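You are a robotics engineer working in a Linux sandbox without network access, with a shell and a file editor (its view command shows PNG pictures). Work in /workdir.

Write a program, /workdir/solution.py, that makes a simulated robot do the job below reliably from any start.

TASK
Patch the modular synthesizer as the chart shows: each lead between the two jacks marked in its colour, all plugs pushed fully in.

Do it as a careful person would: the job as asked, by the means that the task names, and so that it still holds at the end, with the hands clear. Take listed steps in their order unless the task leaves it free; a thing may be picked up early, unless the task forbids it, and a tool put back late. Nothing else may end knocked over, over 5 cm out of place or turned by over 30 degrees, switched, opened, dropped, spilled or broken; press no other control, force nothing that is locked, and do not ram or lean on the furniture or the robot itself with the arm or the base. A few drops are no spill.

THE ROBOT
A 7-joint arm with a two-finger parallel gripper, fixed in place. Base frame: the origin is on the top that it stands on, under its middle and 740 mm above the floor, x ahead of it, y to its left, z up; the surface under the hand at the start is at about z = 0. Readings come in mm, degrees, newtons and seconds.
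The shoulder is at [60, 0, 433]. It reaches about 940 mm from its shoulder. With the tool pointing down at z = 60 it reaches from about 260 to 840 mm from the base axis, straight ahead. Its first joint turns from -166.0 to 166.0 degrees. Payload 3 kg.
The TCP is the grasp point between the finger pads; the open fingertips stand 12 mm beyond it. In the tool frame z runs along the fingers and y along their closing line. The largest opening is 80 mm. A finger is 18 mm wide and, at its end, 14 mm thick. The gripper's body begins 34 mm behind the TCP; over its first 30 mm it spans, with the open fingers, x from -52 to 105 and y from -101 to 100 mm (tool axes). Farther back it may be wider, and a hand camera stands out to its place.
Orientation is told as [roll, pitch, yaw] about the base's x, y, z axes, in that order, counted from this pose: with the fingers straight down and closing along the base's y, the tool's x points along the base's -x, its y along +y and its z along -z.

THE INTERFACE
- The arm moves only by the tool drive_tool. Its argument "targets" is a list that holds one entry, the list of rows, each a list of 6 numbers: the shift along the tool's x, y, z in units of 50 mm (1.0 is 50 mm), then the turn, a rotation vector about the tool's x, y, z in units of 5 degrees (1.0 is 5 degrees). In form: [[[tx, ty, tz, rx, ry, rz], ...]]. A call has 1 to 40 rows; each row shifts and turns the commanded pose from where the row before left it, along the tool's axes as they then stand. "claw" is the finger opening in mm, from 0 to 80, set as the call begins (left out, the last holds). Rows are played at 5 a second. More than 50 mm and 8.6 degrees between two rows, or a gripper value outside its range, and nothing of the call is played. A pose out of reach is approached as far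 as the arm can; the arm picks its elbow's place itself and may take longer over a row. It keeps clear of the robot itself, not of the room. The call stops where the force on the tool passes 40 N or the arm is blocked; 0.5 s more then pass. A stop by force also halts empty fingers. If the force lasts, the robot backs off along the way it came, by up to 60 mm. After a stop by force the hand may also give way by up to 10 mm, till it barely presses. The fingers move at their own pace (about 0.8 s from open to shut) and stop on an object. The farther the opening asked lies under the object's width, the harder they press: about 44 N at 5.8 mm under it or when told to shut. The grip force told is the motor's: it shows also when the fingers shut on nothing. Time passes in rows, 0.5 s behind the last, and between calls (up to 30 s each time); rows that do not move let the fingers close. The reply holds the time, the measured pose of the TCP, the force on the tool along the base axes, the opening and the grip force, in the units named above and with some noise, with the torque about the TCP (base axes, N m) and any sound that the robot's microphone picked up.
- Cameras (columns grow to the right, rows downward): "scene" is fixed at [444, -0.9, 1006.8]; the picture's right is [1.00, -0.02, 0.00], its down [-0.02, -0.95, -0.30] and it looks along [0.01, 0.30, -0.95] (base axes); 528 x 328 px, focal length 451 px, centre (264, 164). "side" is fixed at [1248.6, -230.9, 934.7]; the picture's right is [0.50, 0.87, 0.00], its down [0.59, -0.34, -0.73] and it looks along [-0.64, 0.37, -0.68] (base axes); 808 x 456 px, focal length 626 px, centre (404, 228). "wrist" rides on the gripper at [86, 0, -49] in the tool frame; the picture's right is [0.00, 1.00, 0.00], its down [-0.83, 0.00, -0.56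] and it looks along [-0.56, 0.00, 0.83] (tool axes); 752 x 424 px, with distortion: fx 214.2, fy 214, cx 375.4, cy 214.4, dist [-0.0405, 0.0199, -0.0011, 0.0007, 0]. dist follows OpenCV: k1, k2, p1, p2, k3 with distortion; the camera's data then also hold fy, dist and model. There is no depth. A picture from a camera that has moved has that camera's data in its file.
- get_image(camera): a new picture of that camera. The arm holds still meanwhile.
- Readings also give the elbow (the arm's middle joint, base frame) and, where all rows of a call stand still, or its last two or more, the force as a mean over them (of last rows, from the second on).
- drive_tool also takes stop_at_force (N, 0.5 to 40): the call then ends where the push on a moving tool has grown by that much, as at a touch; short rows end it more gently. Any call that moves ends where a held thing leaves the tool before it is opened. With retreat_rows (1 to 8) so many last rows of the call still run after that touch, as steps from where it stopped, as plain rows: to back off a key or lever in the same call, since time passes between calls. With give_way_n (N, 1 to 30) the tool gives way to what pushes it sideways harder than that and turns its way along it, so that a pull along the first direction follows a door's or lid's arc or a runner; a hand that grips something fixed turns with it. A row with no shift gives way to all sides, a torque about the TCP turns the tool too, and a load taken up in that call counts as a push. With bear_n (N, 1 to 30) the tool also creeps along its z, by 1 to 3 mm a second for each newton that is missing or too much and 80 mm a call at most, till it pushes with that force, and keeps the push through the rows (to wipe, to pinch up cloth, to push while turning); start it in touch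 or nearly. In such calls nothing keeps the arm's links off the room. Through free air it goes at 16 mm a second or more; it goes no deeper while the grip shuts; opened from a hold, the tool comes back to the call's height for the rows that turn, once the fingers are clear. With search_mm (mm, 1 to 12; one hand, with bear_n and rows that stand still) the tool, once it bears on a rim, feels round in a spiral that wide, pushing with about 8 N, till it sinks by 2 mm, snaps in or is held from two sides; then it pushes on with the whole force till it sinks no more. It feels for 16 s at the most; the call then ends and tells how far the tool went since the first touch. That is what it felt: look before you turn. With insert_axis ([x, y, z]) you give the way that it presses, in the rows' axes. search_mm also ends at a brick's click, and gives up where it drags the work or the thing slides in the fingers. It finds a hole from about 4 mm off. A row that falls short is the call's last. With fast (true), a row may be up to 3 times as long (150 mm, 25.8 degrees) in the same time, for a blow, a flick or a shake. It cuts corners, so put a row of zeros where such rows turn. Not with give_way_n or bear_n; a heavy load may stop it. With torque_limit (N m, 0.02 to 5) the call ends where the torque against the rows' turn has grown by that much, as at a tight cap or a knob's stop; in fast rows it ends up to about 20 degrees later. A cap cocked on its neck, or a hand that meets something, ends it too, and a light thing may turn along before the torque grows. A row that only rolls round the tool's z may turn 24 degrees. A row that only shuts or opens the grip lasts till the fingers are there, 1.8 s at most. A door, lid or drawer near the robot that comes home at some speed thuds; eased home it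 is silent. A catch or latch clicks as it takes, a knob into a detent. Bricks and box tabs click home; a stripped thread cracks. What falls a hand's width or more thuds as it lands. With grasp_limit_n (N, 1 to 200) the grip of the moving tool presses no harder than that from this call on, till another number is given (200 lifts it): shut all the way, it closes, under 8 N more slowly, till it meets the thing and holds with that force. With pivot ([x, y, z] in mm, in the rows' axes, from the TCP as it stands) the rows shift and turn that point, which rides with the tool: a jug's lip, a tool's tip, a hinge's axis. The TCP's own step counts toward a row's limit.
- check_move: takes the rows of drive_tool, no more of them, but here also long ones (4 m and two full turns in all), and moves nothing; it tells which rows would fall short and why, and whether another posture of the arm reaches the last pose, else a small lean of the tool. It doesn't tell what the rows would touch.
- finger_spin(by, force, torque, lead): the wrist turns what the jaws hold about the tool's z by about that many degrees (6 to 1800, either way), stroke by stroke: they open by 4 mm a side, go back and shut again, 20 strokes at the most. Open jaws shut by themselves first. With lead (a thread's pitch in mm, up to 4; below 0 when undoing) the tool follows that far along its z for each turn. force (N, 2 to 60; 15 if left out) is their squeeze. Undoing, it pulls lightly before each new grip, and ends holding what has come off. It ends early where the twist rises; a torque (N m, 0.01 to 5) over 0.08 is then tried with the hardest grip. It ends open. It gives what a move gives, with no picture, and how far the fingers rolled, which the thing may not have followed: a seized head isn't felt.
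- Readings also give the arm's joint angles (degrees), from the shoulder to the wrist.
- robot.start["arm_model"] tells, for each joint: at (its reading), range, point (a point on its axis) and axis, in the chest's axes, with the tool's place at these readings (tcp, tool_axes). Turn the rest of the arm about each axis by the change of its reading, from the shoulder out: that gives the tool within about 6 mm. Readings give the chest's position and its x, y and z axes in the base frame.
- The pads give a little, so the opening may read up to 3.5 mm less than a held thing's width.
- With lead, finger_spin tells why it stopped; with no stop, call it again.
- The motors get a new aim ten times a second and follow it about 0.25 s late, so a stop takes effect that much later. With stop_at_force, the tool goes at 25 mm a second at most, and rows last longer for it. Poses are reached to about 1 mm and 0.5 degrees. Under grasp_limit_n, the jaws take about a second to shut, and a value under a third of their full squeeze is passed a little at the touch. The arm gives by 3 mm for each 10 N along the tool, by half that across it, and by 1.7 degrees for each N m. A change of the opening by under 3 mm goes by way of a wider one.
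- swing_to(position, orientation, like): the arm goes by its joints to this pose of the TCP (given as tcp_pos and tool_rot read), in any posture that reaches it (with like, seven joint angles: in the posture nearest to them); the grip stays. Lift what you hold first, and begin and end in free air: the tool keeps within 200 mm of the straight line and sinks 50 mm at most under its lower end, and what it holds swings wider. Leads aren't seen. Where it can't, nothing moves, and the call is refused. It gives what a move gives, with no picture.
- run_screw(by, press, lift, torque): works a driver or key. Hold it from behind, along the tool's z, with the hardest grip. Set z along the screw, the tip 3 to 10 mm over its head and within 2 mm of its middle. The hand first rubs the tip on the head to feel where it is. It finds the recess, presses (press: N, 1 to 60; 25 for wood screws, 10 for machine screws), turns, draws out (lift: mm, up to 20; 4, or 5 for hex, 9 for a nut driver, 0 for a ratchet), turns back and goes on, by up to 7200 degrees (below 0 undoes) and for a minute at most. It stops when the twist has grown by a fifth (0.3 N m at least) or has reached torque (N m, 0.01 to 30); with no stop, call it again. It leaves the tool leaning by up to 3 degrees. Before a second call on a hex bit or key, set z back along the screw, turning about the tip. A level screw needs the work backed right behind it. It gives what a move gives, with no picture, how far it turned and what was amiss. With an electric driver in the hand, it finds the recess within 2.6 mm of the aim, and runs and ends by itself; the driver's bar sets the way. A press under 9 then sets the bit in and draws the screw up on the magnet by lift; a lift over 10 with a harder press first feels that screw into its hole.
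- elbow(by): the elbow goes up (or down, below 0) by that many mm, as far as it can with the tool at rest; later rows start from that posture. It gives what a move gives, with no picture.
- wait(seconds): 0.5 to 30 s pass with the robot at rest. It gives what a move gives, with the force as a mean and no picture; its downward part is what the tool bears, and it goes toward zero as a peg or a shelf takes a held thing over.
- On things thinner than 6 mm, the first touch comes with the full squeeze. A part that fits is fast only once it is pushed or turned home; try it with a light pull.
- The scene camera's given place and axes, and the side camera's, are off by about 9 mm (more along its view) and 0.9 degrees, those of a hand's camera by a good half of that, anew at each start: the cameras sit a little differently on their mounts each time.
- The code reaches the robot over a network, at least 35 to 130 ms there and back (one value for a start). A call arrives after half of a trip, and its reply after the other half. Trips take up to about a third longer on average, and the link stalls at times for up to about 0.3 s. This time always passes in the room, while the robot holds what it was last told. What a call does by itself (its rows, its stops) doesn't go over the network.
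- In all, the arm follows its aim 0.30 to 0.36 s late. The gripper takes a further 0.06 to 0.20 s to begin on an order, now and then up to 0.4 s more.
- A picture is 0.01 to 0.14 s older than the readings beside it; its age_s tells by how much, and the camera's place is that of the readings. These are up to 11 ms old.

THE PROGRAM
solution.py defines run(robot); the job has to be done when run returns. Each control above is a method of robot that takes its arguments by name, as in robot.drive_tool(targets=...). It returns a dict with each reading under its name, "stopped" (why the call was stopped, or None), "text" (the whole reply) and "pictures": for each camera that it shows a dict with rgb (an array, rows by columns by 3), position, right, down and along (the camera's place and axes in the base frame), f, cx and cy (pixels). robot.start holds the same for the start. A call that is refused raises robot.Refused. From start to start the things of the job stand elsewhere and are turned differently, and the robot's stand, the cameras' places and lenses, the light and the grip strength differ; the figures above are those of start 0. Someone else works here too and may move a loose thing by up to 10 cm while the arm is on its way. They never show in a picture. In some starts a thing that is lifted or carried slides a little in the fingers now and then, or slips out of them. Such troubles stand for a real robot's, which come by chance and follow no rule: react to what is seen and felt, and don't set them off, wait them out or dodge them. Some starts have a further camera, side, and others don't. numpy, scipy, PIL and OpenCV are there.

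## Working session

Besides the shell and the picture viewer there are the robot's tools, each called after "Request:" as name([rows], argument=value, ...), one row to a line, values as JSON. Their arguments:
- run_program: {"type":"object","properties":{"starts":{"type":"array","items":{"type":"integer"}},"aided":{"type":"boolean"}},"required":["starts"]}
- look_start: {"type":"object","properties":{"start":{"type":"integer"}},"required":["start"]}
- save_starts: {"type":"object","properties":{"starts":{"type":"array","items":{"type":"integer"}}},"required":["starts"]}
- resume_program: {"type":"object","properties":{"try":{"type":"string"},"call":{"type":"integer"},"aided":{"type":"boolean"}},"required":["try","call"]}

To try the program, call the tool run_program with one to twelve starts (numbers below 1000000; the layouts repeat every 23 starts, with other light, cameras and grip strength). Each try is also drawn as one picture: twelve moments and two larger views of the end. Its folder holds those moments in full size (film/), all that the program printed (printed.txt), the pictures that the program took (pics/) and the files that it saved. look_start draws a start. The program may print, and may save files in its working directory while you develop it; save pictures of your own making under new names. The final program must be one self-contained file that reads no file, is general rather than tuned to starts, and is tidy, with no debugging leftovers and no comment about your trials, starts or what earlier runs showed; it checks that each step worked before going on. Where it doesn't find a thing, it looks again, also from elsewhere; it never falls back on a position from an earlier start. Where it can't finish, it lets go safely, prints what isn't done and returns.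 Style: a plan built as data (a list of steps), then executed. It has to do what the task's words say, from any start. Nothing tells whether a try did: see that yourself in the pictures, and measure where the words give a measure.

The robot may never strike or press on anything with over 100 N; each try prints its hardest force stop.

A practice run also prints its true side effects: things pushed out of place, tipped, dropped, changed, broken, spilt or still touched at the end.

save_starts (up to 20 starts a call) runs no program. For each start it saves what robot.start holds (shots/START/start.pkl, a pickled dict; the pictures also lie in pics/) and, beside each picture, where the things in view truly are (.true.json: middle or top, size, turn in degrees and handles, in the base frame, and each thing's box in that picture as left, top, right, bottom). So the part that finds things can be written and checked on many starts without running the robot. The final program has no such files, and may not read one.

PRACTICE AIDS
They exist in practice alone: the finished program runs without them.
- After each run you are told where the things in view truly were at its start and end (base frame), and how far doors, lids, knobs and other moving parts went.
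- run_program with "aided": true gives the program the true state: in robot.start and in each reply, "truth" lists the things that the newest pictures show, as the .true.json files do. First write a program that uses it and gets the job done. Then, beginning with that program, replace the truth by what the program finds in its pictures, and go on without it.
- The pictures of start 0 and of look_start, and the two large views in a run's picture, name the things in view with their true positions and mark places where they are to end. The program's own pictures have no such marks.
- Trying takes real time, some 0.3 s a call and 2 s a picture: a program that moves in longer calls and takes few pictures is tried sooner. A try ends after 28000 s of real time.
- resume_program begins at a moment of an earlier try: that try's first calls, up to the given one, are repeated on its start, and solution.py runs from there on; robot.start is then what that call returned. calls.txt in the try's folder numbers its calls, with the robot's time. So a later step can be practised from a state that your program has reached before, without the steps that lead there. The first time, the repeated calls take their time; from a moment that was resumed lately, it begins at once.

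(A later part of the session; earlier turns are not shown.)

View /workdir/v/scene0.png

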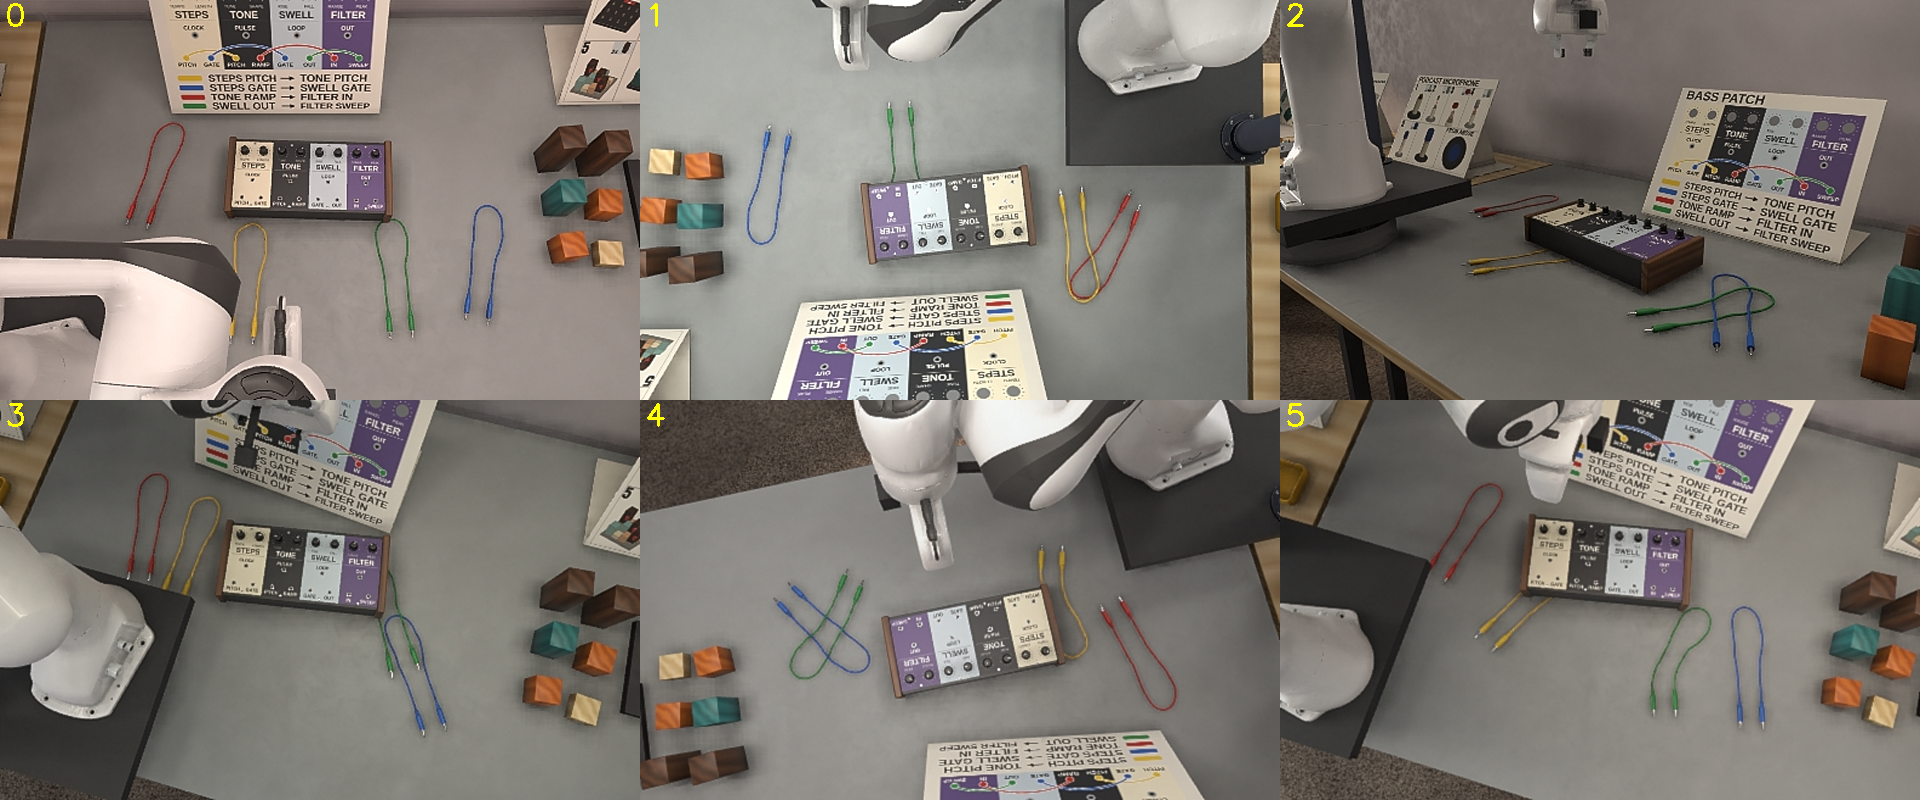

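View /workdir/v/scene1.png

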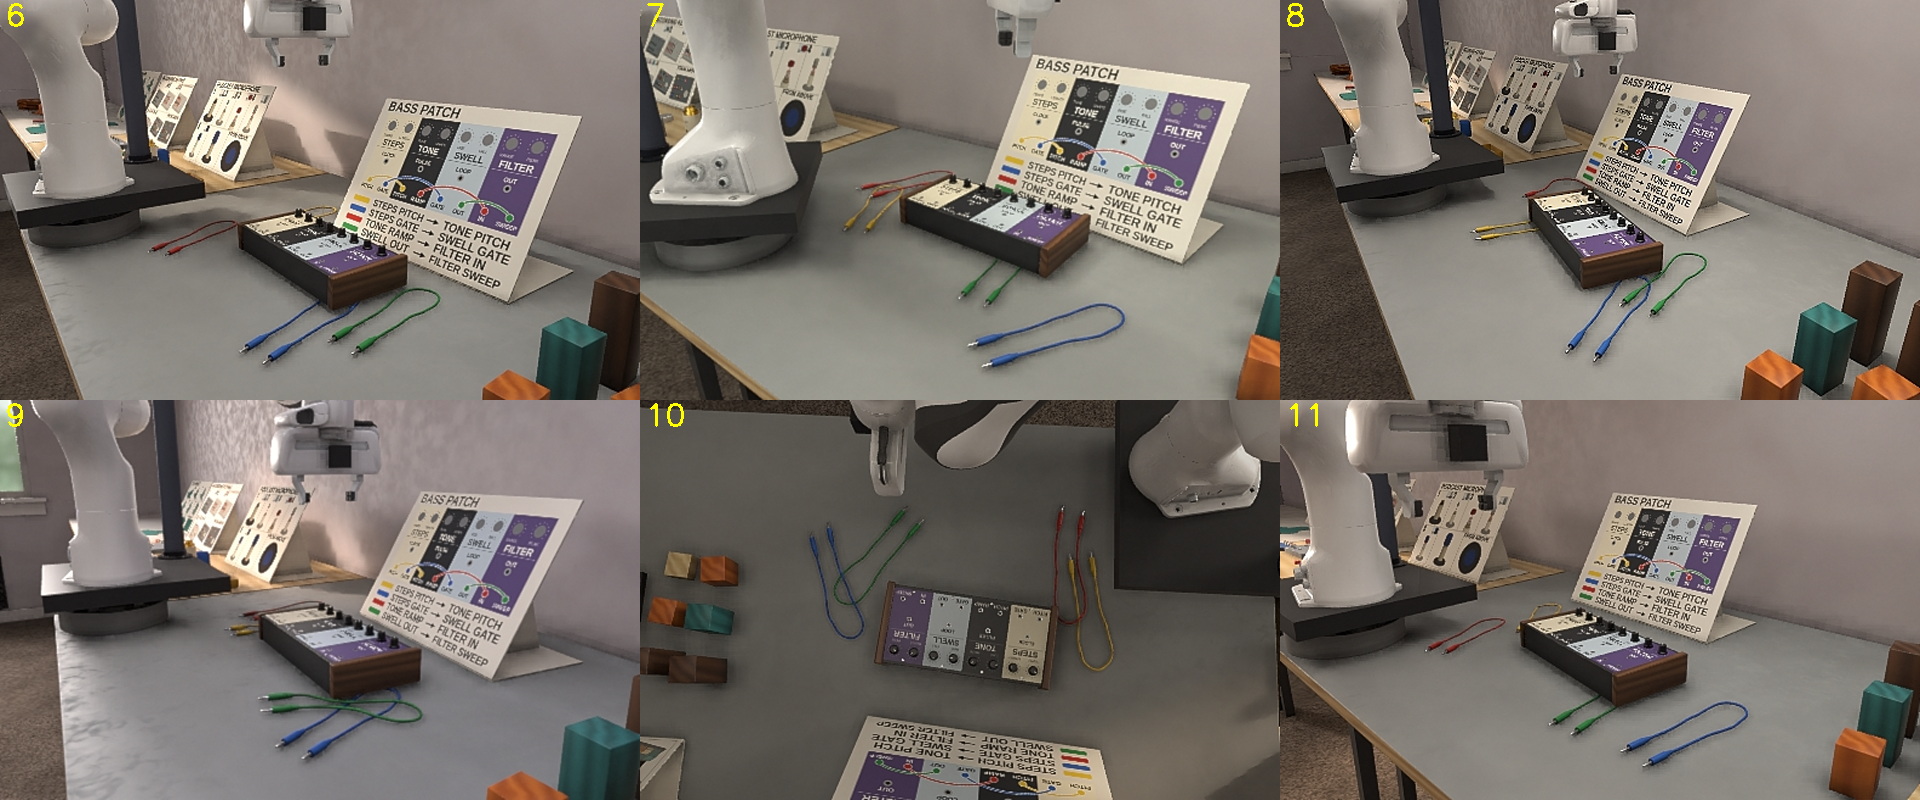

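View /workdir/v/scene2.png

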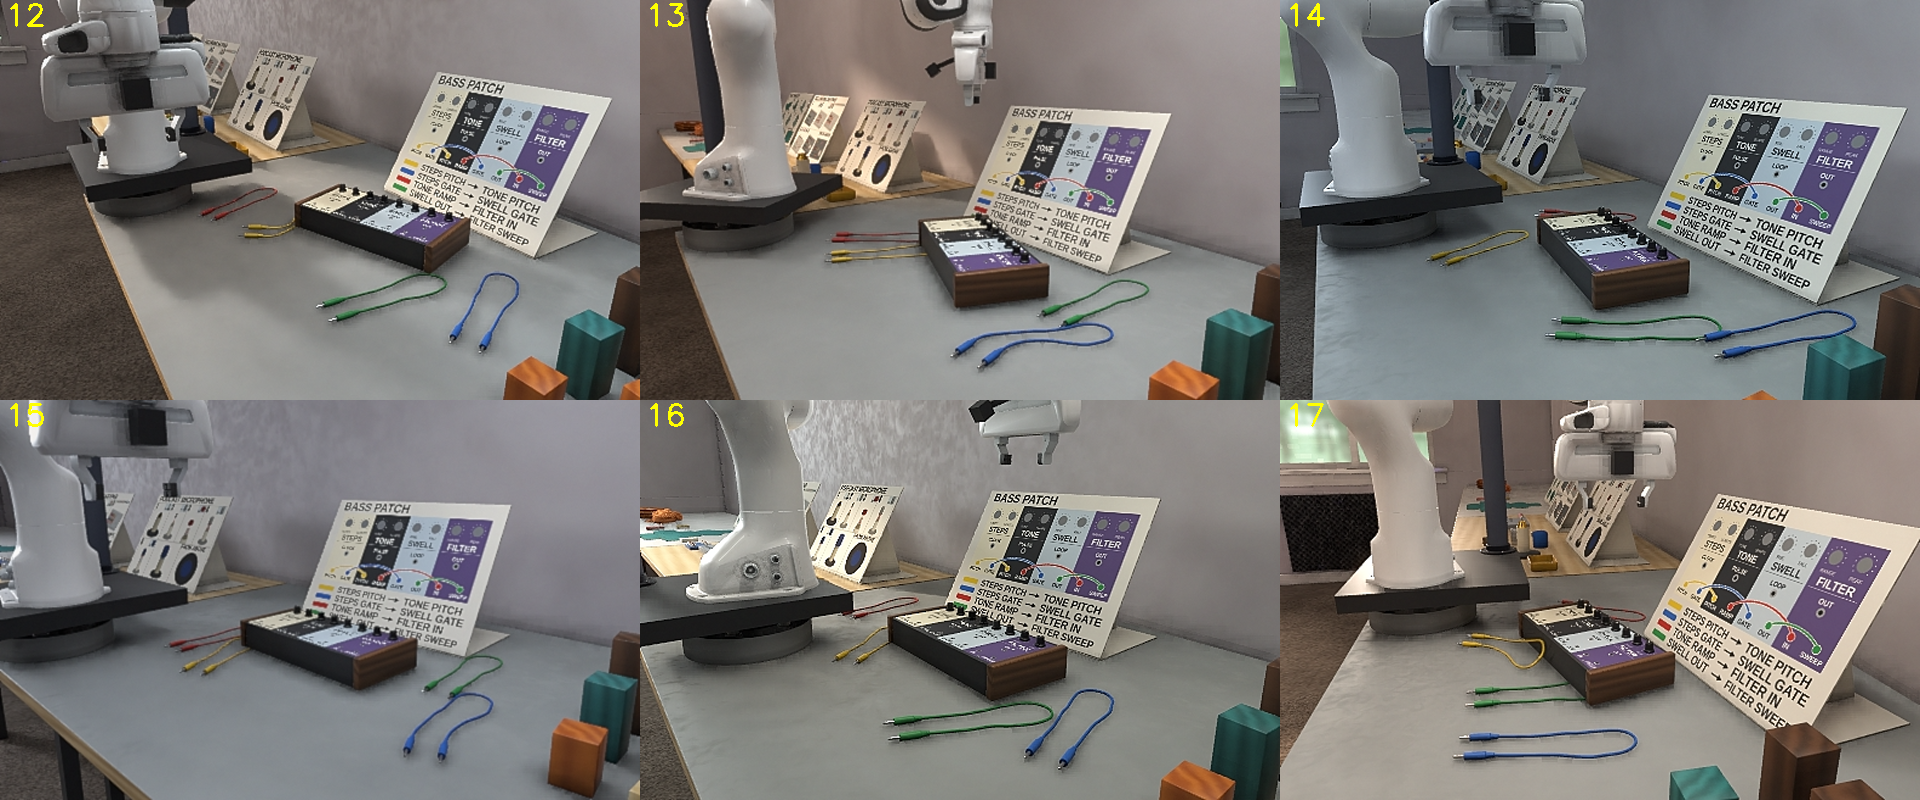

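View /workdir/v/scene3.png

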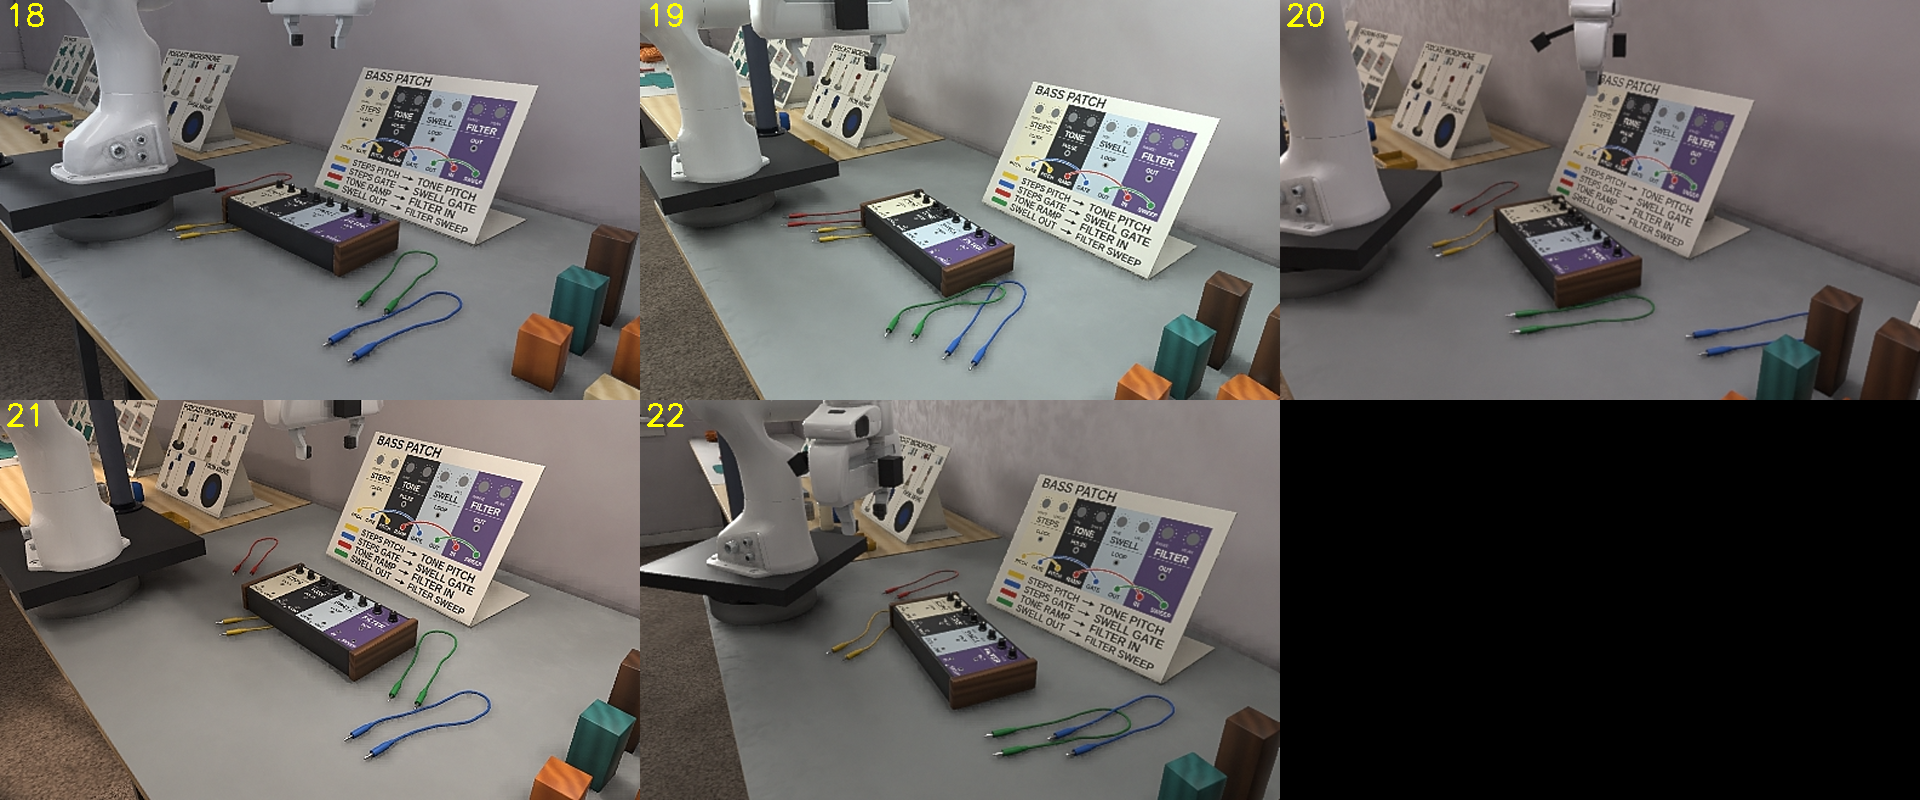

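```bash
cd /workdir; python3 -c "
import json, numpy as np
for s in range(23):
    T={}
    for c in ['scene','side','wrist']:
        for t in json.load(open(f'shots/{s}/pics/000_{c}.true.json'))['things']:
            T[(t['name'],tuple(t['centre']))]=t
    out=[]
    for (n,c),t in sorted(T.items()):
        if 'plug' in n: out.append('%s(%d,%d,%d|%d,%d r%d)'%(n[0],*c,t['yaw'],t.get('tilt',0),np.hypot(c[0]-60,c[1])))
        elif 'lead' not in n: out.append(str(t))
    print(s,' '.join(out))
"
python3 -c "
import cv2, numpy as np
a=cv2.imread('/workdir/shots/0/pics/000_scene.png')[0:200,120:340]
b=cv2.imread('/workdir/shots/7/pics/000_scene.png')[30:230,280:500]
cv2.imwrite('/workdir/v/a.png',cv2.resize(np.hstack([a,b]),None,fx=4,fy=4,interpolation=cv2.INTER_CUBIC))
"
```

```text
0 b(723,112,5|167,90 r672) b(762,103,5|167,90 r709) g(580,82,5|-178,90 r526) g(620,83,5|-178,90 r566) r(99,298,5|165,90 r300) r(138,288,5|165,90 r298) y(298,80,5|176,90 r251) y(338,77,5|176,90 r288)
1 b(665,163,5|169,90 r626) b(704,155,5|169,90 r662) g(431,109,5|-176,90 r386) g(471,112,5|-176,90 r425) {'name': 'modular synthesizer', 'centre': [360.0, 302.0, 34.0], 'size': [308.0, 148.0, 67.0], 'yaw': 6.0, 'tilt': 0, 'foot_top_z': [0.0, 68.0], 'box': [533, -272, 1185, 187]} r(-1,310,5|160,90 r315) r(17,278,5|151,90 r281) y(102,273,5|-175,90 r276) y(141,279,5|-170,90 r290)
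2 b(732,147,5|-152,87 r687) b(769,166,5|-155,89 r728) g(620,145,5|142,90 r578) g(661,126,5|147,90 r614) {'name': 'modular synthesizer', 'centre': [450.0, 282.0, 34.0], 'size': [308.0, 148.0, 67.0], 'yaw': -6.0, 'tilt': 0, 'foot_top_z': [0.0, 68.0], 'box': [239, 171, 331, 294]} r(73,283,5|169,90 r283) r(113,276,5|169,90 r281) y(299,103,5|152,90 r260) y(334,84,5|152,90 r286)
3 b(53,-571,5|121,90 r571) b(74,-605,5|122,90 r605) g(139,-494,5|115,90 r500) g(165,-535,5|124,89 r545) {'name': 'modular synthesizer', 'centre': [267.0, -295.0, 34.0], 'size': [308.0, 148.0, 67.0], 'yaw': -81.0, 'tilt': 0, 'foot_top_z': [0.0, 68.0], 'box': [47, -111, 467, 123]} {'name': 'patch chart', 'centre': [506.0, -235.0, 133.0], 'size': [420.0, 193.0, 265.0], 'yaw': -96.0, 'tilt': 0, 'foot_top_z': [0.0, 265.0], 'box': [91, 132, 548, 417]} r(189,33,5|102,90 r133) r(197,-6,5|102,90 r137) y(171,-86,5|89,90 r140) y(172,-46,5|89,90 r121)
4 b(748,106,5|-144,90 r696) b(780,131,5|-147,90 r731) g(632,134,5|149,88 r587) g(658,105,5|148,89 r607) {'name': 'modular synthesizer', 'centre': [441.0, 275.0, 34.0], 'size': [308.0, 148.0, 67.0], 'yaw': -1.0, 'tilt': 0, 'foot_top_z': [0.0, 67.0], 'box': [411, -44, 590, 207]} r(146,270,5|-165,90 r283) r(184,280,5|-165,90 r306) y(237,153,5|164,90 r233) y(276,142,5|164,90 r258)
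5 b(753,125,5|-165,90 r704) b(791,135,5|-165,90 r743) g(597,100,5|-162,90 r546) g(635,112,5|-162,90 r585) {'name': 'modular synthesizer', 'centre': [444.0, 323.0, 34.0], 'size': [308.0, 148.0, 67.0], 'yaw': 11.0, 'tilt': 0, 'foot_top_z': [0.0, 68.0], 'box': [254, 77, 401, 268]} {'name': 'patch chart', 'centre': [483.0, 564.0, 133.0], 'size': [420.0, 193.0, 265.0], 'yaw': -3.0, 'tilt': 0, 'foot_top_z': [0.0, 265.0], 'box': [408, -19, 1226, 553]} r(122,231,5|168,90 r239) r(161,222,5|168,90 r243) y(261,144,5|153,90 r247) y(297,126,5|153,90 r268)
6 b(617,84,5|-162,90 r563) b(655,97,5|-162,90 r602) g(664,188,5|-167,90 r632) g(703,197,5|-167,90 r672) {'name': 'modular synthesizer', 'centre': [452.0, 290.0, 34.0], 'size': [308.0, 148.0, 67.0], 'yaw': 1.0, 'tilt': 0, 'foot_top_z': [0.0, 68.0], 'box': [302, 85, 407, 250]} {'name': 'patch chart', 'centre': [520.0, 530.0, 133.0], 'size': [420.0, 193.0, 265.0], 'yaw': 3.0, 'tilt': 0, 'foot_top_z': [0.0, 265.0], 'box': [422, 62, 919, 434]} r(208,89,5|-153,90 r172) r(244,107,5|-153,90 r212) y(183,321,5|-177,90 r343) y(223,323,5|-177,90 r361)
7 b(398,-334,5|106,90 r475) b(409,-372,5|106,90 r510) g(392,-221,5|142,90 r398) g(424,-245,5|142,90 r438) {'name': 'modular synthesizer', 'centre': [461.0, -47.0, 34.0], 'size': [308.0, 148.0, 67.0], 'yaw': -46.0, 'tilt': 0, 'foot_top_z': [0.0, 68.0], 'box': [363, -3, 593, 224]} {'name': 'patch chart', 'centre': [685.0, 29.0, 133.0], 'size': [420.0, 193.0, 265.0], 'yaw': -51.0, 'tilt': 0, 'foot_top_z': [0.0, 265.0], 'box': [372, 139, 814, 431]} r(236,187,5|114,90 r256) r(259,139,6|118,89 r242) y(208,13,5|160,90 r148) y(246,0,5|160,90 r186)
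8 b(694,87,5|-148,90 r639) b(728,108,5|-148,90 r676) g(650,209,5|-163,88 r625) g(694,228,5|-157,90 r673) {'name': 'modular synthesizer', 'centre': [449.0, 259.0, 34.0], 'size': [308.0, 148.0, 67.0], 'yaw': -9.0, 'tilt': 0, 'foot_top_z': [0.0, 68.0], 'box': [239, 168, 341, 307]} {'name': 'patch chart', 'centre': [319.0, 528.0, 133.0], 'size': [420.0, 193.0, 265.0], 'yaw': 1.0, 'tilt': 0, 'foot_top_z': [0.0, 265.0], 'box': [384, -327, 1343, 515]} r(154,273,5|-165,90 r288) r(192,283,5|-165,90 r312) y(283,105,5|172,90 r246) y(323,100,5|172,90 r281)
9 b(652,120,5|-156,90 r604) b(689,136,5|-156,90 r643) g(536,150,5|165,90 r499) g(575,140,5|165,90 r533) {'name': 'modular synthesizer', 'centre': [433.0, 293.0, 34.0], 'size': [308.0, 148.0, 67.0], 'yaw': -1.0, 'tilt': 0, 'foot_top_z': [0.0, 68.0], 'box': [266, 81, 407, 280]} {'name': 'patch chart', 'centre': [433.0, 569.0, 133.0], 'size': [420.0, 193.0, 265.0], 'yaw': -4.0, 'tilt': 0, 'foot_top_z': [0.0, 265.0], 'box': [430, -245, 1293, 602]} r(108,264,5|-166,90 r268) r(147,273,5|-166,90 r286) y(194,207,5|179,90 r246) y(234,206,5|179,90 r269)
10 b(670,124,5|-162,89 r622) b(701,144,5|-161,90 r656) g(508,106,5|143,90 r460) g(540,82,5|143,90 r486) {'name': 'modular synthesizer', 'centre': [399.0, 306.0, 34.0], 'size': [308.0, 148.0, 67.0], 'yaw': -6.0, 'tilt': 0, 'foot_top_z': [0.0, 67.0], 'box': [491, -221, 1041, 184]} r(193,77,5|171,90 r153) r(233,71,5|171,90 r187) y(171,157,5|-170,90 r192) y(210,164,5|-170,90 r222)
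11 b(677,100,5|172,90 r625) b(716,95,5|172,90 r662) g(556,79,5|-174,90 r502) g(596,83,5|-174,90 r542) {'name': 'modular synthesizer', 'centre': [456.0, 258.0, 34.0], 'size': [308.0, 148.0, 67.0], 'yaw': -11.0, 'tilt': 0, 'foot_top_z': [0.0, 68.0], 'box': [497, -238, 1089, 201]} r(175,93,5|-158,90 r147) r(212,108,5|-158,90 r186) y(215,272,5|-147,90 r313) y(249,294,5|-147,90 r349)
12 b(760,247,5|-153,90 r742) b(796,266,5|-153,90 r782) g(607,140,5|177,90 r564) g(647,138,5|177,90 r603) r(168,93,5|-155,90 r142) r(204,110,5|-155,90 r181) y(293,152,5|146,90 r278) y(326,130,5|146,90 r296)
13 b(567,-384,5|153,90 r636) b(603,-402,5|153,90 r675) g(669,-263,5|139,90 r663) g(699,-289,5|139,90 r701) {'name': 'modular synthesizer', 'centre': [535.0, -106.0, 34.0], 'size': [308.0, 148.0, 67.0], 'yaw': -64.0, 'tilt': 0, 'foot_top_z': [0.0, 68.0], 'box': [4, 67, 280, 256]} {'name': 'patch chart', 'centre': [676.0, 110.0, 133.0], 'size': [420.0, 193.0, 265.0], 'yaw': -43.0, 'tilt': 0, 'foot_top_z': [0.0, 265.0], 'box': [232, 123, 484, 448]} r(221,30,5|103,90 r163) r(230,-9,5|103,90 r170) y(264,-84,5|116,90 r220) y(281,-120,5|116,90 r251)
14 b(668,319,5|174,90 r686) b(707,315,5|174,90 r719) g(547,181,5|146,90 r519) g(580,158,5|146,90 r543) {'name': 'modular synthesizer', 'centre': [390.0, 312.0, 34.0], 'size': [308.0, 148.0, 67.0], 'yaw': -6.0, 'tilt': 0, 'foot_top_z': [0.0, 67.0], 'box': [420, -111, 699, 201]} r(38,356,5|145,90 r356) r(71,333,5|145,90 r333) y(220,72,5|-153,90 r175) y(256,90,5|-153,90 r215)
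15 b(743,146,5|-156,90 r698) b(779,162,5|-156,90 r737) g(660,320,5|-173,90 r680) g(700,326,5|-173,90 r718) r(185,158,5|-179,90 r201) r(225,159,5|-180,90 r229) y(317,107,5|-156,90 r278) y(353,123,5|-156,90 r317)
16 b(155,-575,5|112,90 r582) b(170,-612,5|112,90 r621) g(55,-468,5|70,90 r468) g(68,-430,5|70,90 r430) {'name': 'modular synthesizer', 'centre': [274.0, -302.0, 34.0], 'size': [308.0, 148.0, 67.0], 'yaw': -92.0, 'tilt': 0, 'foot_top_z': [0.0, 67.0], 'box': [226, -52, 525, 120]} {'name': 'patch chart', 'centre': [531.0, -222.0, 133.0], 'size': [420.0, 193.0, 265.0], 'yaw': -86.0, 'tilt': 0, 'foot_top_z': [0.0, 265.0], 'box': [275, 155, 617, 358]} r(225,77,5|106,90 r182) r(236,38,5|106,90 r180) y(100,-170,5|125,90 r174) y(123,-203,5|125,90 r212)
17 b(507,112,5|171,90 r460) b(546,106,5|171,90 r497) g(381,119,5|178,90 r342) g(422,117,5|177,90 r380) {'name': 'modular synthesizer', 'centre': [297.0, 299.0, 34.0], 'size': [308.0, 148.0, 67.0], 'yaw': 15.0, 'tilt': 0, 'foot_top_z': [0.0, 68.0], 'box': [208, 17, 405, 270]} {'name': 'patch chart', 'centre': [411.0, 550.0, 133.0], 'size': [420.0, 193.0, 265.0], 'yaw': 8.0, 'tilt': 0, 'foot_top_z': [0.0, 265.0], 'box': [425, 26, 1256, 609]} r(-14,314,5|143,90 r322) r(17,289,5|143,90 r292) y(154,112,5|156,90 r146) y(189,95,5|156,90 r160)
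18 b(39,-606,5|91,90 r606) b(39,-566,5|91,90 r566) g(130,-527,5|106,90 r531) g(141,-566,5|106,90 r571) {'name': 'modular synthesizer', 'centre': [221.0, -304.0, 34.0], 'size': [308.0, 148.0, 67.0], 'yaw': -89.0, 'tilt': 0, 'foot_top_z': [0.0, 68.0], 'box': [284, 87, 502, 188]} {'name': 'patch chart', 'centre': [510.0, -327.0, 133.0], 'size': [420.0, 193.0, 265.0], 'yaw': -91.0, 'tilt': 0, 'foot_top_z': [0.0, 265.0], 'box': [251, 222, 501, 387]} r(240,7,5|96,90 r180) r(244,-32,5|96,90 r186) y(55,-173,5|73,90 r173) y(66,-135,5|73,90 r135)
19 b(684,113,5|-156,90 r634) b(721,129,5|-156,90 r673) g(593,73,5|-144,90 r537) g(626,97,5|-144,90 r574) {'name': 'modular synthesizer', 'centre': [436.0, 260.0, 34.0], 'size': [308.0, 148.0, 67.0], 'yaw': -3.0, 'tilt': 0, 'foot_top_z': [0.0, 68.0], 'box': [425, -88, 628, 188]} r(156,102,5|155,90 r140) r(192,85,5|155,90 r157) y(254,123,5|160,90 r229) y(291,110,5|160,90 r255)
20 b(638,-148,5|111,90 r596) b(652,-185,5|111,90 r620) g(380,-123,5|111,92 r342) g(394,-161,5|111,90 r370) {'name': 'modular synthesizer', 'centre': [410.0, 64.0, 34.0], 'size': [308.0, 148.0, 67.0], 'yaw': -58.0, 'tilt': 0, 'foot_top_z': [0.0, 67.0], 'box': [168, -86, 449, 211]} {'name': 'patch chart', 'centre': [552.0, 290.0, 133.0], 'size': [420.0, 193.0, 265.0], 'yaw': -44.0, 'tilt': 0, 'foot_top_z': [0.0, 265.0], 'box': [339, -71, 1232, 564]} r(156,248,5|162,90 r265) r(193,236,5|162,90 r270) y(180,83,5|134,90 r145) y(208,55,5|134,90 r157)
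21 b(678,138,5|176,90 r633) b(718,135,5|176,90 r671) g(654,237,5|-159,90 r639) g(691,251,5|-159,90 r679) {'name': 'modular synthesizer', 'centre': [445.0, 280.0, 34.0], 'size': [308.0, 148.0, 67.0], 'yaw': 0.0, 'tilt': 0, 'foot_top_z': [0.0, 68.0], 'box': [296, -30, 443, 220]} {'name': 'patch chart', 'centre': [419.0, 579.0, 133.0], 'size': [420.0, 193.0, 265.0], 'yaw': -3.0, 'tilt': 0, 'foot_top_z': [0.0, 265.0], 'box': [464, -327, 1343, 435]} r(135,289,5|-142,90 r298) r(167,314,5|-142,90 r331) y(316,160,5|157,91 r301) y(353,144,5|157,90 r326)
22 b(674,-265,5|135,90 r668) b(703,-293,5|132,90 r706) g(590,-289,5|126,90 r603) g(612,-323,5|125,90 r639) {'name': 'modular synthesizer', 'centre': [464.0, -94.0, 34.0], 'size': [308.0, 148.0, 67.0], 'yaw': -49.0, 'tilt': 0, 'foot_top_z': [0.0, 67.0], 'box': [362, 92, 586, 275]} r(237,135,5|155,90 r222) r(273,119,5|155,90 r243) y(253,-141,5|158,90 r239) y(290,-156,5|158,90 r277)
```

View /workdir/v/a.png

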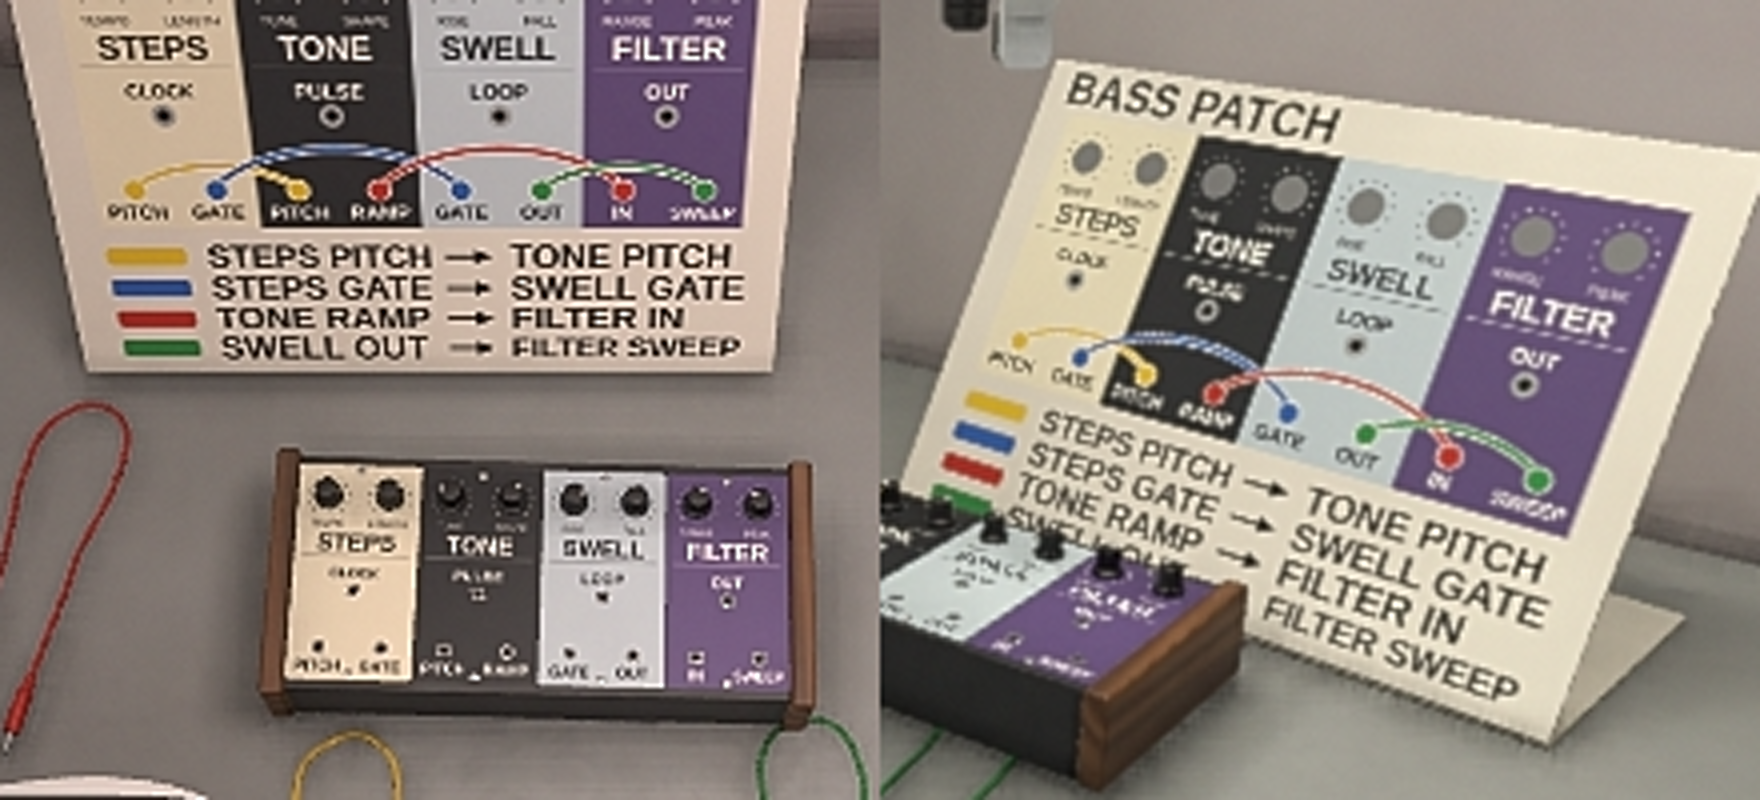

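```bash
cd /workdir; mkdir -p dev; cat > dev/base.py <<'EOF'
import pickle, time
import numpy as np
import cv2
from scipy.spatial.transform import Rotation as Rot

R0 = np.diag([-1.0, 1.0, -1.0])
UP = np.array([0.0, 0.0, 1.0])

def rot_of(rpy):
    return Rot.from_euler('xyz', rpy, degrees=True).as_matrix() @ R0

def rpy_of(R):
    return Rot.from_matrix(R @ R0).as_euler('xyz', degrees=True)

def tool(heading, tilt):
    """tool +x (camera side) points toward heading; tilt>0 lifts the camera side."""
    h = np.radians(heading); t = np.radians(tilt)
    d = np.array([np.cos(h), np.sin(h), 0])
    x = d*np.cos(t) + UP*np.sin(t)
    z = d*np.sin(t) - UP*np.cos(t)
    return np.column_stack([x, np.cross(z, x), z])

class Arm:
    def __init__(s, robot):
        s.r = robot; s.log = []; s.take(robot.start)
    def take(s, rep):
        s.rep = rep; s.p = np.array(rep['tcp_pos']); s.R = rot_of(rep['tool_rot'])
        return rep
    def rows(s, p, R, step=40., turn=7., p0=None, Ra=None):
        p0 = s.p if p0 is None else p0; Ra = s.R if Ra is None else Ra
        rv = Rot.from_matrix(Ra.T @ R).as_rotvec(degrees=True)
        n = int(max(1, np.ceil(np.linalg.norm(p-p0)/step), np.ceil(np.linalg.norm(rv)/turn)))
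        out = []
        for i in range(n):
            Ri = Ra @ Rot.from_rotvec(rv*i/n, degrees=True).as_matrix()
            out.append([*(Ri.T @ (p-p0)/n/50), *(rv/n/5)])
        return [[float(v) for v in r] for r in out]
    def go(s, p, R=None, step=40., turn=7., hold=0, **kw):
        p = np.array(p, float); R = s.R if R is None else R
        rows = s.rows(p, R, step, turn) + [[0.]*6]*hold
        for i in range(0, len(rows), 40):
            s.take(s.r.drive_tool(targets=[rows[i:i+40]], **kw))
            if s.rep['stopped']: break
        r = s.rep
        print('t %.1f go'%r['clock'], np.round(p,1), 'err', np.round(s.p-p,1), np.round(Rot.from_matrix(s.R@R.T).as_rotvec(degrees=True),2), 'F', r['wrist_force'], 'w', r['grip_width'], r['finger_force'], 'q', r['joint angles'], r['stopped'] or '')
        return r
    def pic(s, cam='wrist', tag=''):
        r = s.r.get_image(camera=cam)
        s.log.append(dict(tag=tag, cam=cam, rep=r, p=s.p.copy(), R=s.R.copy()))
        return r
    def save(s):
        pickle.dump(s.log, open('log.pkl', 'wb'))
EOF
cat > dev/e1.py <<'EOF'
def run(robot):
    a = Arm(robot)
    print(robot.start.get('truth'))
    r = a.go([450, 230, 200], tool(-96, 0))
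    print(r['text'], list(r.keys()), list(r['pictures'].keys()))
    r = a.pic(tag='synth')
    print(r['text'], list(r.keys()), list(r['pictures'].keys()))
    a.go([450, 310, 130], tool(-96, 0)); a.pic(tag='synth')
    a.go([450, 290, 110], tool(-96, 25)); a.pic(tag='synth')
    a.go([380, 290, 90], tool(-96, 25)); a.pic(tag='synth')
    a.go([480, 290, 130], tool(-150, 25)); a.pic(tag='synth')
    a.go([420, 290, 130], tool(-50, 25)); a.pic(tag='synth')
    a.go([450, 260, 200], tool(-96, -30)); a.pic(tag='synth')
    a.go([740, -100, 230], tool(-140, 0)); a.pic('scene', 'hand'); a.pic(tag='open')
    a.go([740, -100, 230], tool(-50, 0), claw=10); a.pic('scene', 'hand'); a.pic(tag='10')
    print(robot.check_move(targets=[[[0,0,2,0,0,0],[8,0,0,0,0,0]]]))
    a.save()
EOF
cat dev/base.py dev/e1.py > solution.py
```

```text
(no output)
```

Request:
run_program(starts=[2], aided=true)

```text
start 2: the program ran to its end; ended at 23 s after 21 calls; force stops 0; side effects: none; picture: runs/003_start2/film.png
truly, at the start (base frame, mm): yellow patch lead middle [370.0, 196.0, 2.0]; yellow plug middle [299.0, 103.0, 5.0], turned 152.0 degrees; yellow plug middle [334.0, 84.0, 5.0], turned 152.0 degrees; blue patch lead middle [699.0, 260.0, 4.0]; blue plug middle [732.0, 147.0, 5.0], turned -152.0 degrees; blue plug middle [769.0, 166.0, 5.0], turned -155.0 degrees; red patch lead middle [114.0, 393.0, 2.0]; red plug middle [73.0, 283.0, 5.0], turned 169.0 degrees; red plug middle [113.0, 276.0, 5.0], turned 169.0 degrees; green patch lead middle [701.0, 234.0, 4.0]; green plug middle [620.0, 145.0, 5.0], turned 142.0 degrees; green plug middle [661.0, 126.0, 5.0], turned 147.0 degrees; modular synthesizer middle [450.0, 282.0, 34.0], turned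 -6.0 degrees
truly, at the end (base frame, mm): yellow patch lead middle [370.0, 196.0, 2.0]; yellow plug middle [299.0, 103.0, 5.0], turned 152.0 degrees; yellow plug middle [334.0, 84.0, 5.0], turned 152.0 degrees; blue patch lead middle [699.0, 260.0, 4.0]; blue plug middle [732.0, 147.0, 5.0], turned -152.0 degrees; blue plug middle [769.0, 166.0, 5.0], turned -155.0 degrees; red patch lead middle [114.0, 393.0, 2.0]; red plug middle [73.0, 283.0, 5.0], turned 169.0 degrees; red plug middle [113.0, 276.0, 5.0], turned 169.0 degrees; green patch lead middle [701.0, 234.0, 4.0]; green plug middle [620.0, 145.0, 5.0], turned 142.0 degrees; green plug middle [661.0, 126.0, 5.0], turned 147.0 degrees; orange block middle [910.0, 212.0, 30.0], turned 5.0 degrees; cream block middle [990.0, 202.0, 15.0], turned -5.0 degrees
[ 0.  -0.1 -0.1] [-0.05  0.22  0.1 ] F [0.3, 0.2, -0.3] w 10.1 0.1 q [-21.1, 38.9, 14.9, 93.8, -12.5, 49.2, -131.2] 
{'stopped': None, 'text': 'would fall short: row 2 (row 2: the arm is stretched; short by 257.0 mm and 0.0 degrees; no clear posture reaches the last pose from here)', 'would fall short': 'row 2 (row 2: the arm is stretched; short by 257.0 mm and 0.0 degrees; no clear posture reaches the last pose from here)', 'truth': [{'name': 'yellow patch lead', 'centre': [370.0, 196.0, 2.0], 'corners': [[345.0, 105.0, 5.0], [420.0, 252.0, 2.0], [380.0, 266.0, 2.0], [310.0, 123.0, 5.0]], 'top_z': 5.0}, {'name': 'yellow plug', 'centre': [299.0, 103.0, 5.0], 'size': [10.0, 10.0, 50.0], 'yaw': 152.0, 'tilt': 90, 'foot_top_z': [0.0, 10.0]}, {'name': 'yellow plug', 'centre': [334.0, 84.0, 5.0], 'size': [10.0, 10.0, 50.0], 'yaw': 152.0, 'tilt': 90, 'foot_top_z': [0.0, 10.0]}, {'name': 'blue patch lead', 'centre': [699.0, 260.0, 4.0], 'corners': [[721.0, 167.0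, 6.0], [759.0, 187.0, 5.0], [678.0, 334.0, 2.0], [647.0, 318.0, 2.0]], 'top_z': 6.0}, {'name': 'blue plug', 'centre': [732.0, 147.0, 5.0], 'size': [10.0, 10.0, 50.0], 'yaw': -152.0, 'tilt': 87, 'foot_top_z': [-1.0, 11.0]}, {'name': 'blue plug', 'centre': [769.0, 166.0, 5.0], 'size': [10.0, 10.0, 50.0], 'yaw': -155.0, 'tilt': 89, 'foot_top_z': [0.0, 11.0]}, {'name': 'red patch lead', 'centre': [114.0, 393.0, 2.0], 'corners': [[117.0, 298.0, 5.0], [148.0, 464.0, 2.0], [114.0, 470.0, 2.0], [77.0, 306.0, 5.0]], 'top_z': 5.0}, {'name': 'red plug', 'centre': [73.0, 283.0, 5.0], 'size': [10.0, 10.0, 50.0], 'yaw': 169.0, 'tilt': 90, 'foot_top_z': [0.0, 10.0]}, {'name': 'red plug', 'centre': [113.0, 276.0, 5.0], 'size': [10.0, 10.0, 50.0], 'yaw': 169.0, 'tilt': 90, 'foot_top_z': [0.0, 10.0]}, {'name': 'green patch lead', 'centre': [701.0, 234.0, 4.0], 'corners': [[674.0, 145.0, 5.0], [751.0, 293.0, 3.0], [718.0, 307.0, 6.0], [634.0, 163.0, 5.0]], 'top_z': 8.0}, {'name': 'green plug', 'centre': [620.0, 145.0, 5.0], 'size': [10.0, 10.0, 50.0], 'yaw': 142.0, 'tilt': 90, 'foot_top_z': [-1.0, 10.0]}, {'name': 'green plug', 'centre': [661.0, 126.0, 5.0], 'size': [10.0, 10.0, 50.0], 'yaw': 147.0, 'tilt': 90, 'foot_top_z': [-1.0, 10.0]}, {'name': 'orange block', 'centre': [910.0, 212.0, 30.0], 'size': [44.0, 44.0, 60.0], 'yaw': 5.0, 'tilt': 0, 'foot_top_z': [0.0, 60.0]}, {'name': 'cream block', 'centre': [990.0, 202.0, 15.0], 'size': [44.0, 44.0, 30.0], 'yaw': -5.0, 'tilt': 0, 'foot_top_z': [0.0, 30.0]}], 'pictures': {}}
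```

```bash
cd /workdir; ls runs/003_start2 runs/003_start2/*/; cut -c1-330 runs/003_start2/printed.txt | head -50; cat runs/003_start2/calls.txt | cut -c1-200 | head -5
```

```text
runs/003_start2:
calls.txt
film
film.png
log.pkl
pics
printed.txt
solution.py

runs/003_start2/film/:
00_0s.png
01_6s.png
02_6s.png
03_13s.png
04_13s.png
05_20s.png
06_20s.png
07_20s.png
08_20s.png
09_23s.png
10_23s.png
11_23s.png

runs/003_start2/pics/:
000_scene.json
000_scene.png
000_side.json
000_side.png
000_wrist.json
000_wrist.png
002_wrist.json
002_wrist.png
004_wrist.json
004_wrist.png
007_wrist.json
007_wrist.png
009_wrist.json
009_wrist.png
011_wrist.json
011_wrist.png
014_wrist.json
014_wrist.png
016_wrist.json
016_wrist.png
019_scene.json
019_scene.png
020_wrist.json
020_wrist.png
022_scene.json
022_scene.png
023_wrist.json
023_wrist.png
[{'name': 'yellow patch lead', 'centre': [370.0, 196.0, 2.0], 'corners': [[345.0, 105.0, 5.0], [420.0, 252.0, 2.0], [380.0, 266.0, 2.0], [310.0, 123.0, 5.0]], 'top_z': 5.0}, {'name': 'yellow plug', 'centre': [299.0, 103.0, 5.0], 'size': [10.0, 10.0, 50.0], 'yaw': 152.0, 'tilt': 90, 'foot_top_z': [0.0, 10.0]}, {'name': 'yellow pl
t 3.1 go [450. 230. 200.] err [-0.1 -0.1  0. ] [-0.19  0.12  0.2 ] F [0.4, 0.3, 0.5] w 79.9 0.1 q [45.1, 11.0, -13.6, 146.3, 6.3, 23.4, -58.2] 
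clock: 3.1
tcp_pos: [449.9, 229.9, 200.0]
tool_rot: [0.1, 0.2, 84.2]
wrist_force: [0.4, 0.3, 0.5]
wrist_torque: [-0.01, -0.04, 0.0]
grip_width: 79.9
finger_force: 0.1
joint angles: [45.1, 11.0, -13.6, 146.3, 6.3, 23.4, -58.2]
elbow: [171.5, 84.7, 729.0]
joints allow a turn about the tool's z of: [210.0, -160.0]
chest position: [0.1, 0.0, 432.9]
chest axes: [[1.0, -0.0001, 0.0], [0.0001, 1.0, 0.0], [0.0, 0.0, 1.0]] ['stopped', 'text', 'clock', 'tcp_pos', 'tool_rot', 'wrist_force', 'wrist_torque', 'grip_width', 'finger_force', 'joint angles', 'elbow', "joints allow a turn about the tool's z of", 'chest position', 'chest axes', 'truth', 'pictures'] []
taken ['stopped', 'text', 'taken', 'truth', 'pictures'] ['wrist']
t 4.5 go [450. 310. 130.] err [ 1.1 -0.2 -0.1] [-0.12 -0.19  0.  ] F [0.3, 0.1, 0.9] w 79.9 0.0 q [49.7, 27.3, -9.3, 135.4, 13.1, 18.1, -55.1] 
t 6.0 go [450. 290. 110.] err [-1.  -0.1 -0.1] [ 0.11  0.08 -0.14] F [0.2, -0.4, 0.3] w 79.9 0.0 q [65.3, 36.1, -23.0, 124.2, -3.4, 41.6, -37.0] 
t 7.2 go [380. 290.  90.] err [ 0.7  0.3 -0.5] [ 0.2  -0.02 -0.1 ] F [-1.1, -0.7, 0.1] w 79.9 0.1 q [70.9, 34.4, -22.1, 132.7, -2.1, 35.9, -31.9] 
t 9.5 go [480. 290. 130.] err [-0.2  1.3  0.1] [-0.05  0.09  0.1 ] F [0.1, 0.1, 0.2] w 79.9 0.0 q [58.0, 38.8, -24.3, 112.9, 20.3, 58.5, -9.7] 
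t 13.3 go [420. 290. 130.] err [-0.8 -0.5  0. ] [-0.06  0.07 -0.04] F [0.5, -0.6, 0.4] w 79.9 0.1 q [74.2, 28.1, -29.5, 139.3, -31.3, 22.1, -53.0] 
t 16.2 go [450. 260. 200.] err [ 0.  -0.6  1.3] [-0.01 -0.09 -0.05] F [0.4, -0.8, 0.5] w 79.9 0.0 q [-23.0, 20.7, 56.3, 146.6, 62.9, 7.9, -116.7] 
t 19.6 go [ 740. -100.  230.] err [ 0.2  0.2 -1.8] [ 0.06 -0.08 -0.1 ] F [0.4, 0.0, 0.3] w 79.9 0.2 q [-6.7, 37.9, -1.9, 94.3, 1.7, 47.8, -49.3] 
t 23.0 go [ 740. -100.  230.] err [ 0.  -0.1 -0.1] [-0.05  0.22  0.1 ] F [0.3, 0.2, -0.3] w 10.1 0.1 q [-21.1, 38.9, 14.9, 93.8, -12.5, 49.2, -131.2] 
{'stopped': None, 'text': 'would fall short: row 2 (row 2: the arm is stretched; short by 257.0 mm and 0.0 degrees; no clear posture reaches the last pose from here)', 'would fall short': 'row 2 (row 2: the arm is stretched; short by 257.0 mm and 0.0 degrees; no clear posture reaches the last pose from here)', 'truth': [{'name':
1 3.1 s drive_tool
2 3.2 s get_image
3 4.5 s drive_tool
4 4.5 s get_image
5 6.0 s drive_tool
```

```bash
cd /workdir; cat > dev/mont.py <<'EOF'
import sys, cv2, numpy as np
# usage: mont.py out cols scale files[:x0,y0,x1,y1]...
out, cols, sc = sys.argv[1], int(sys.argv[2]), float(sys.argv[3])
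ims=[]
for f in sys.argv[4:]:
    crop=None
    if ':' in f: f,c=f.split(':'); crop=[int(v) for v in c.split(',')]
    im=cv2.imread(f)
    if crop: im=im[crop[1]:crop[3],crop[0]:crop[2]]
    im=cv2.resize(im,None,fx=sc,fy=sc,interpolation=cv2.INTER_CUBIC if sc>1 else cv2.INTER_AREA)
    cv2.putText(im,f.split('/')[-1][:-4],(3,14),0,0.5,(0,255,255),1)
    ims.append(im)
h=max(i.shape[0] for i in ims); w=max(i.shape[1] for i in ims)
ims=[np.pad(i,((0,h-i.shape[0]),(0,w-i.shape[1]),(0,0))) for i in ims]
while len(ims)%cols: ims.append(ims[0]*0)
cv2.imwrite(out,np.vstack([np.hstack(ims[i:i+cols]) for i in range(0,len(ims),cols)]))
EOF
P=runs/003_start2/pics; python3 dev/mont.py v/a.png 2 1 $P/002_wrist.png $P/004_wrist.png $P/007_wrist.png $P/009_wrist.png $P/016_wrist.png $P/023_wrist.png;  python3 dev/mont.py v/b.png 2 1.7 $P/019_scene.png $P/022_scene.png
```

```text
(no output)
```

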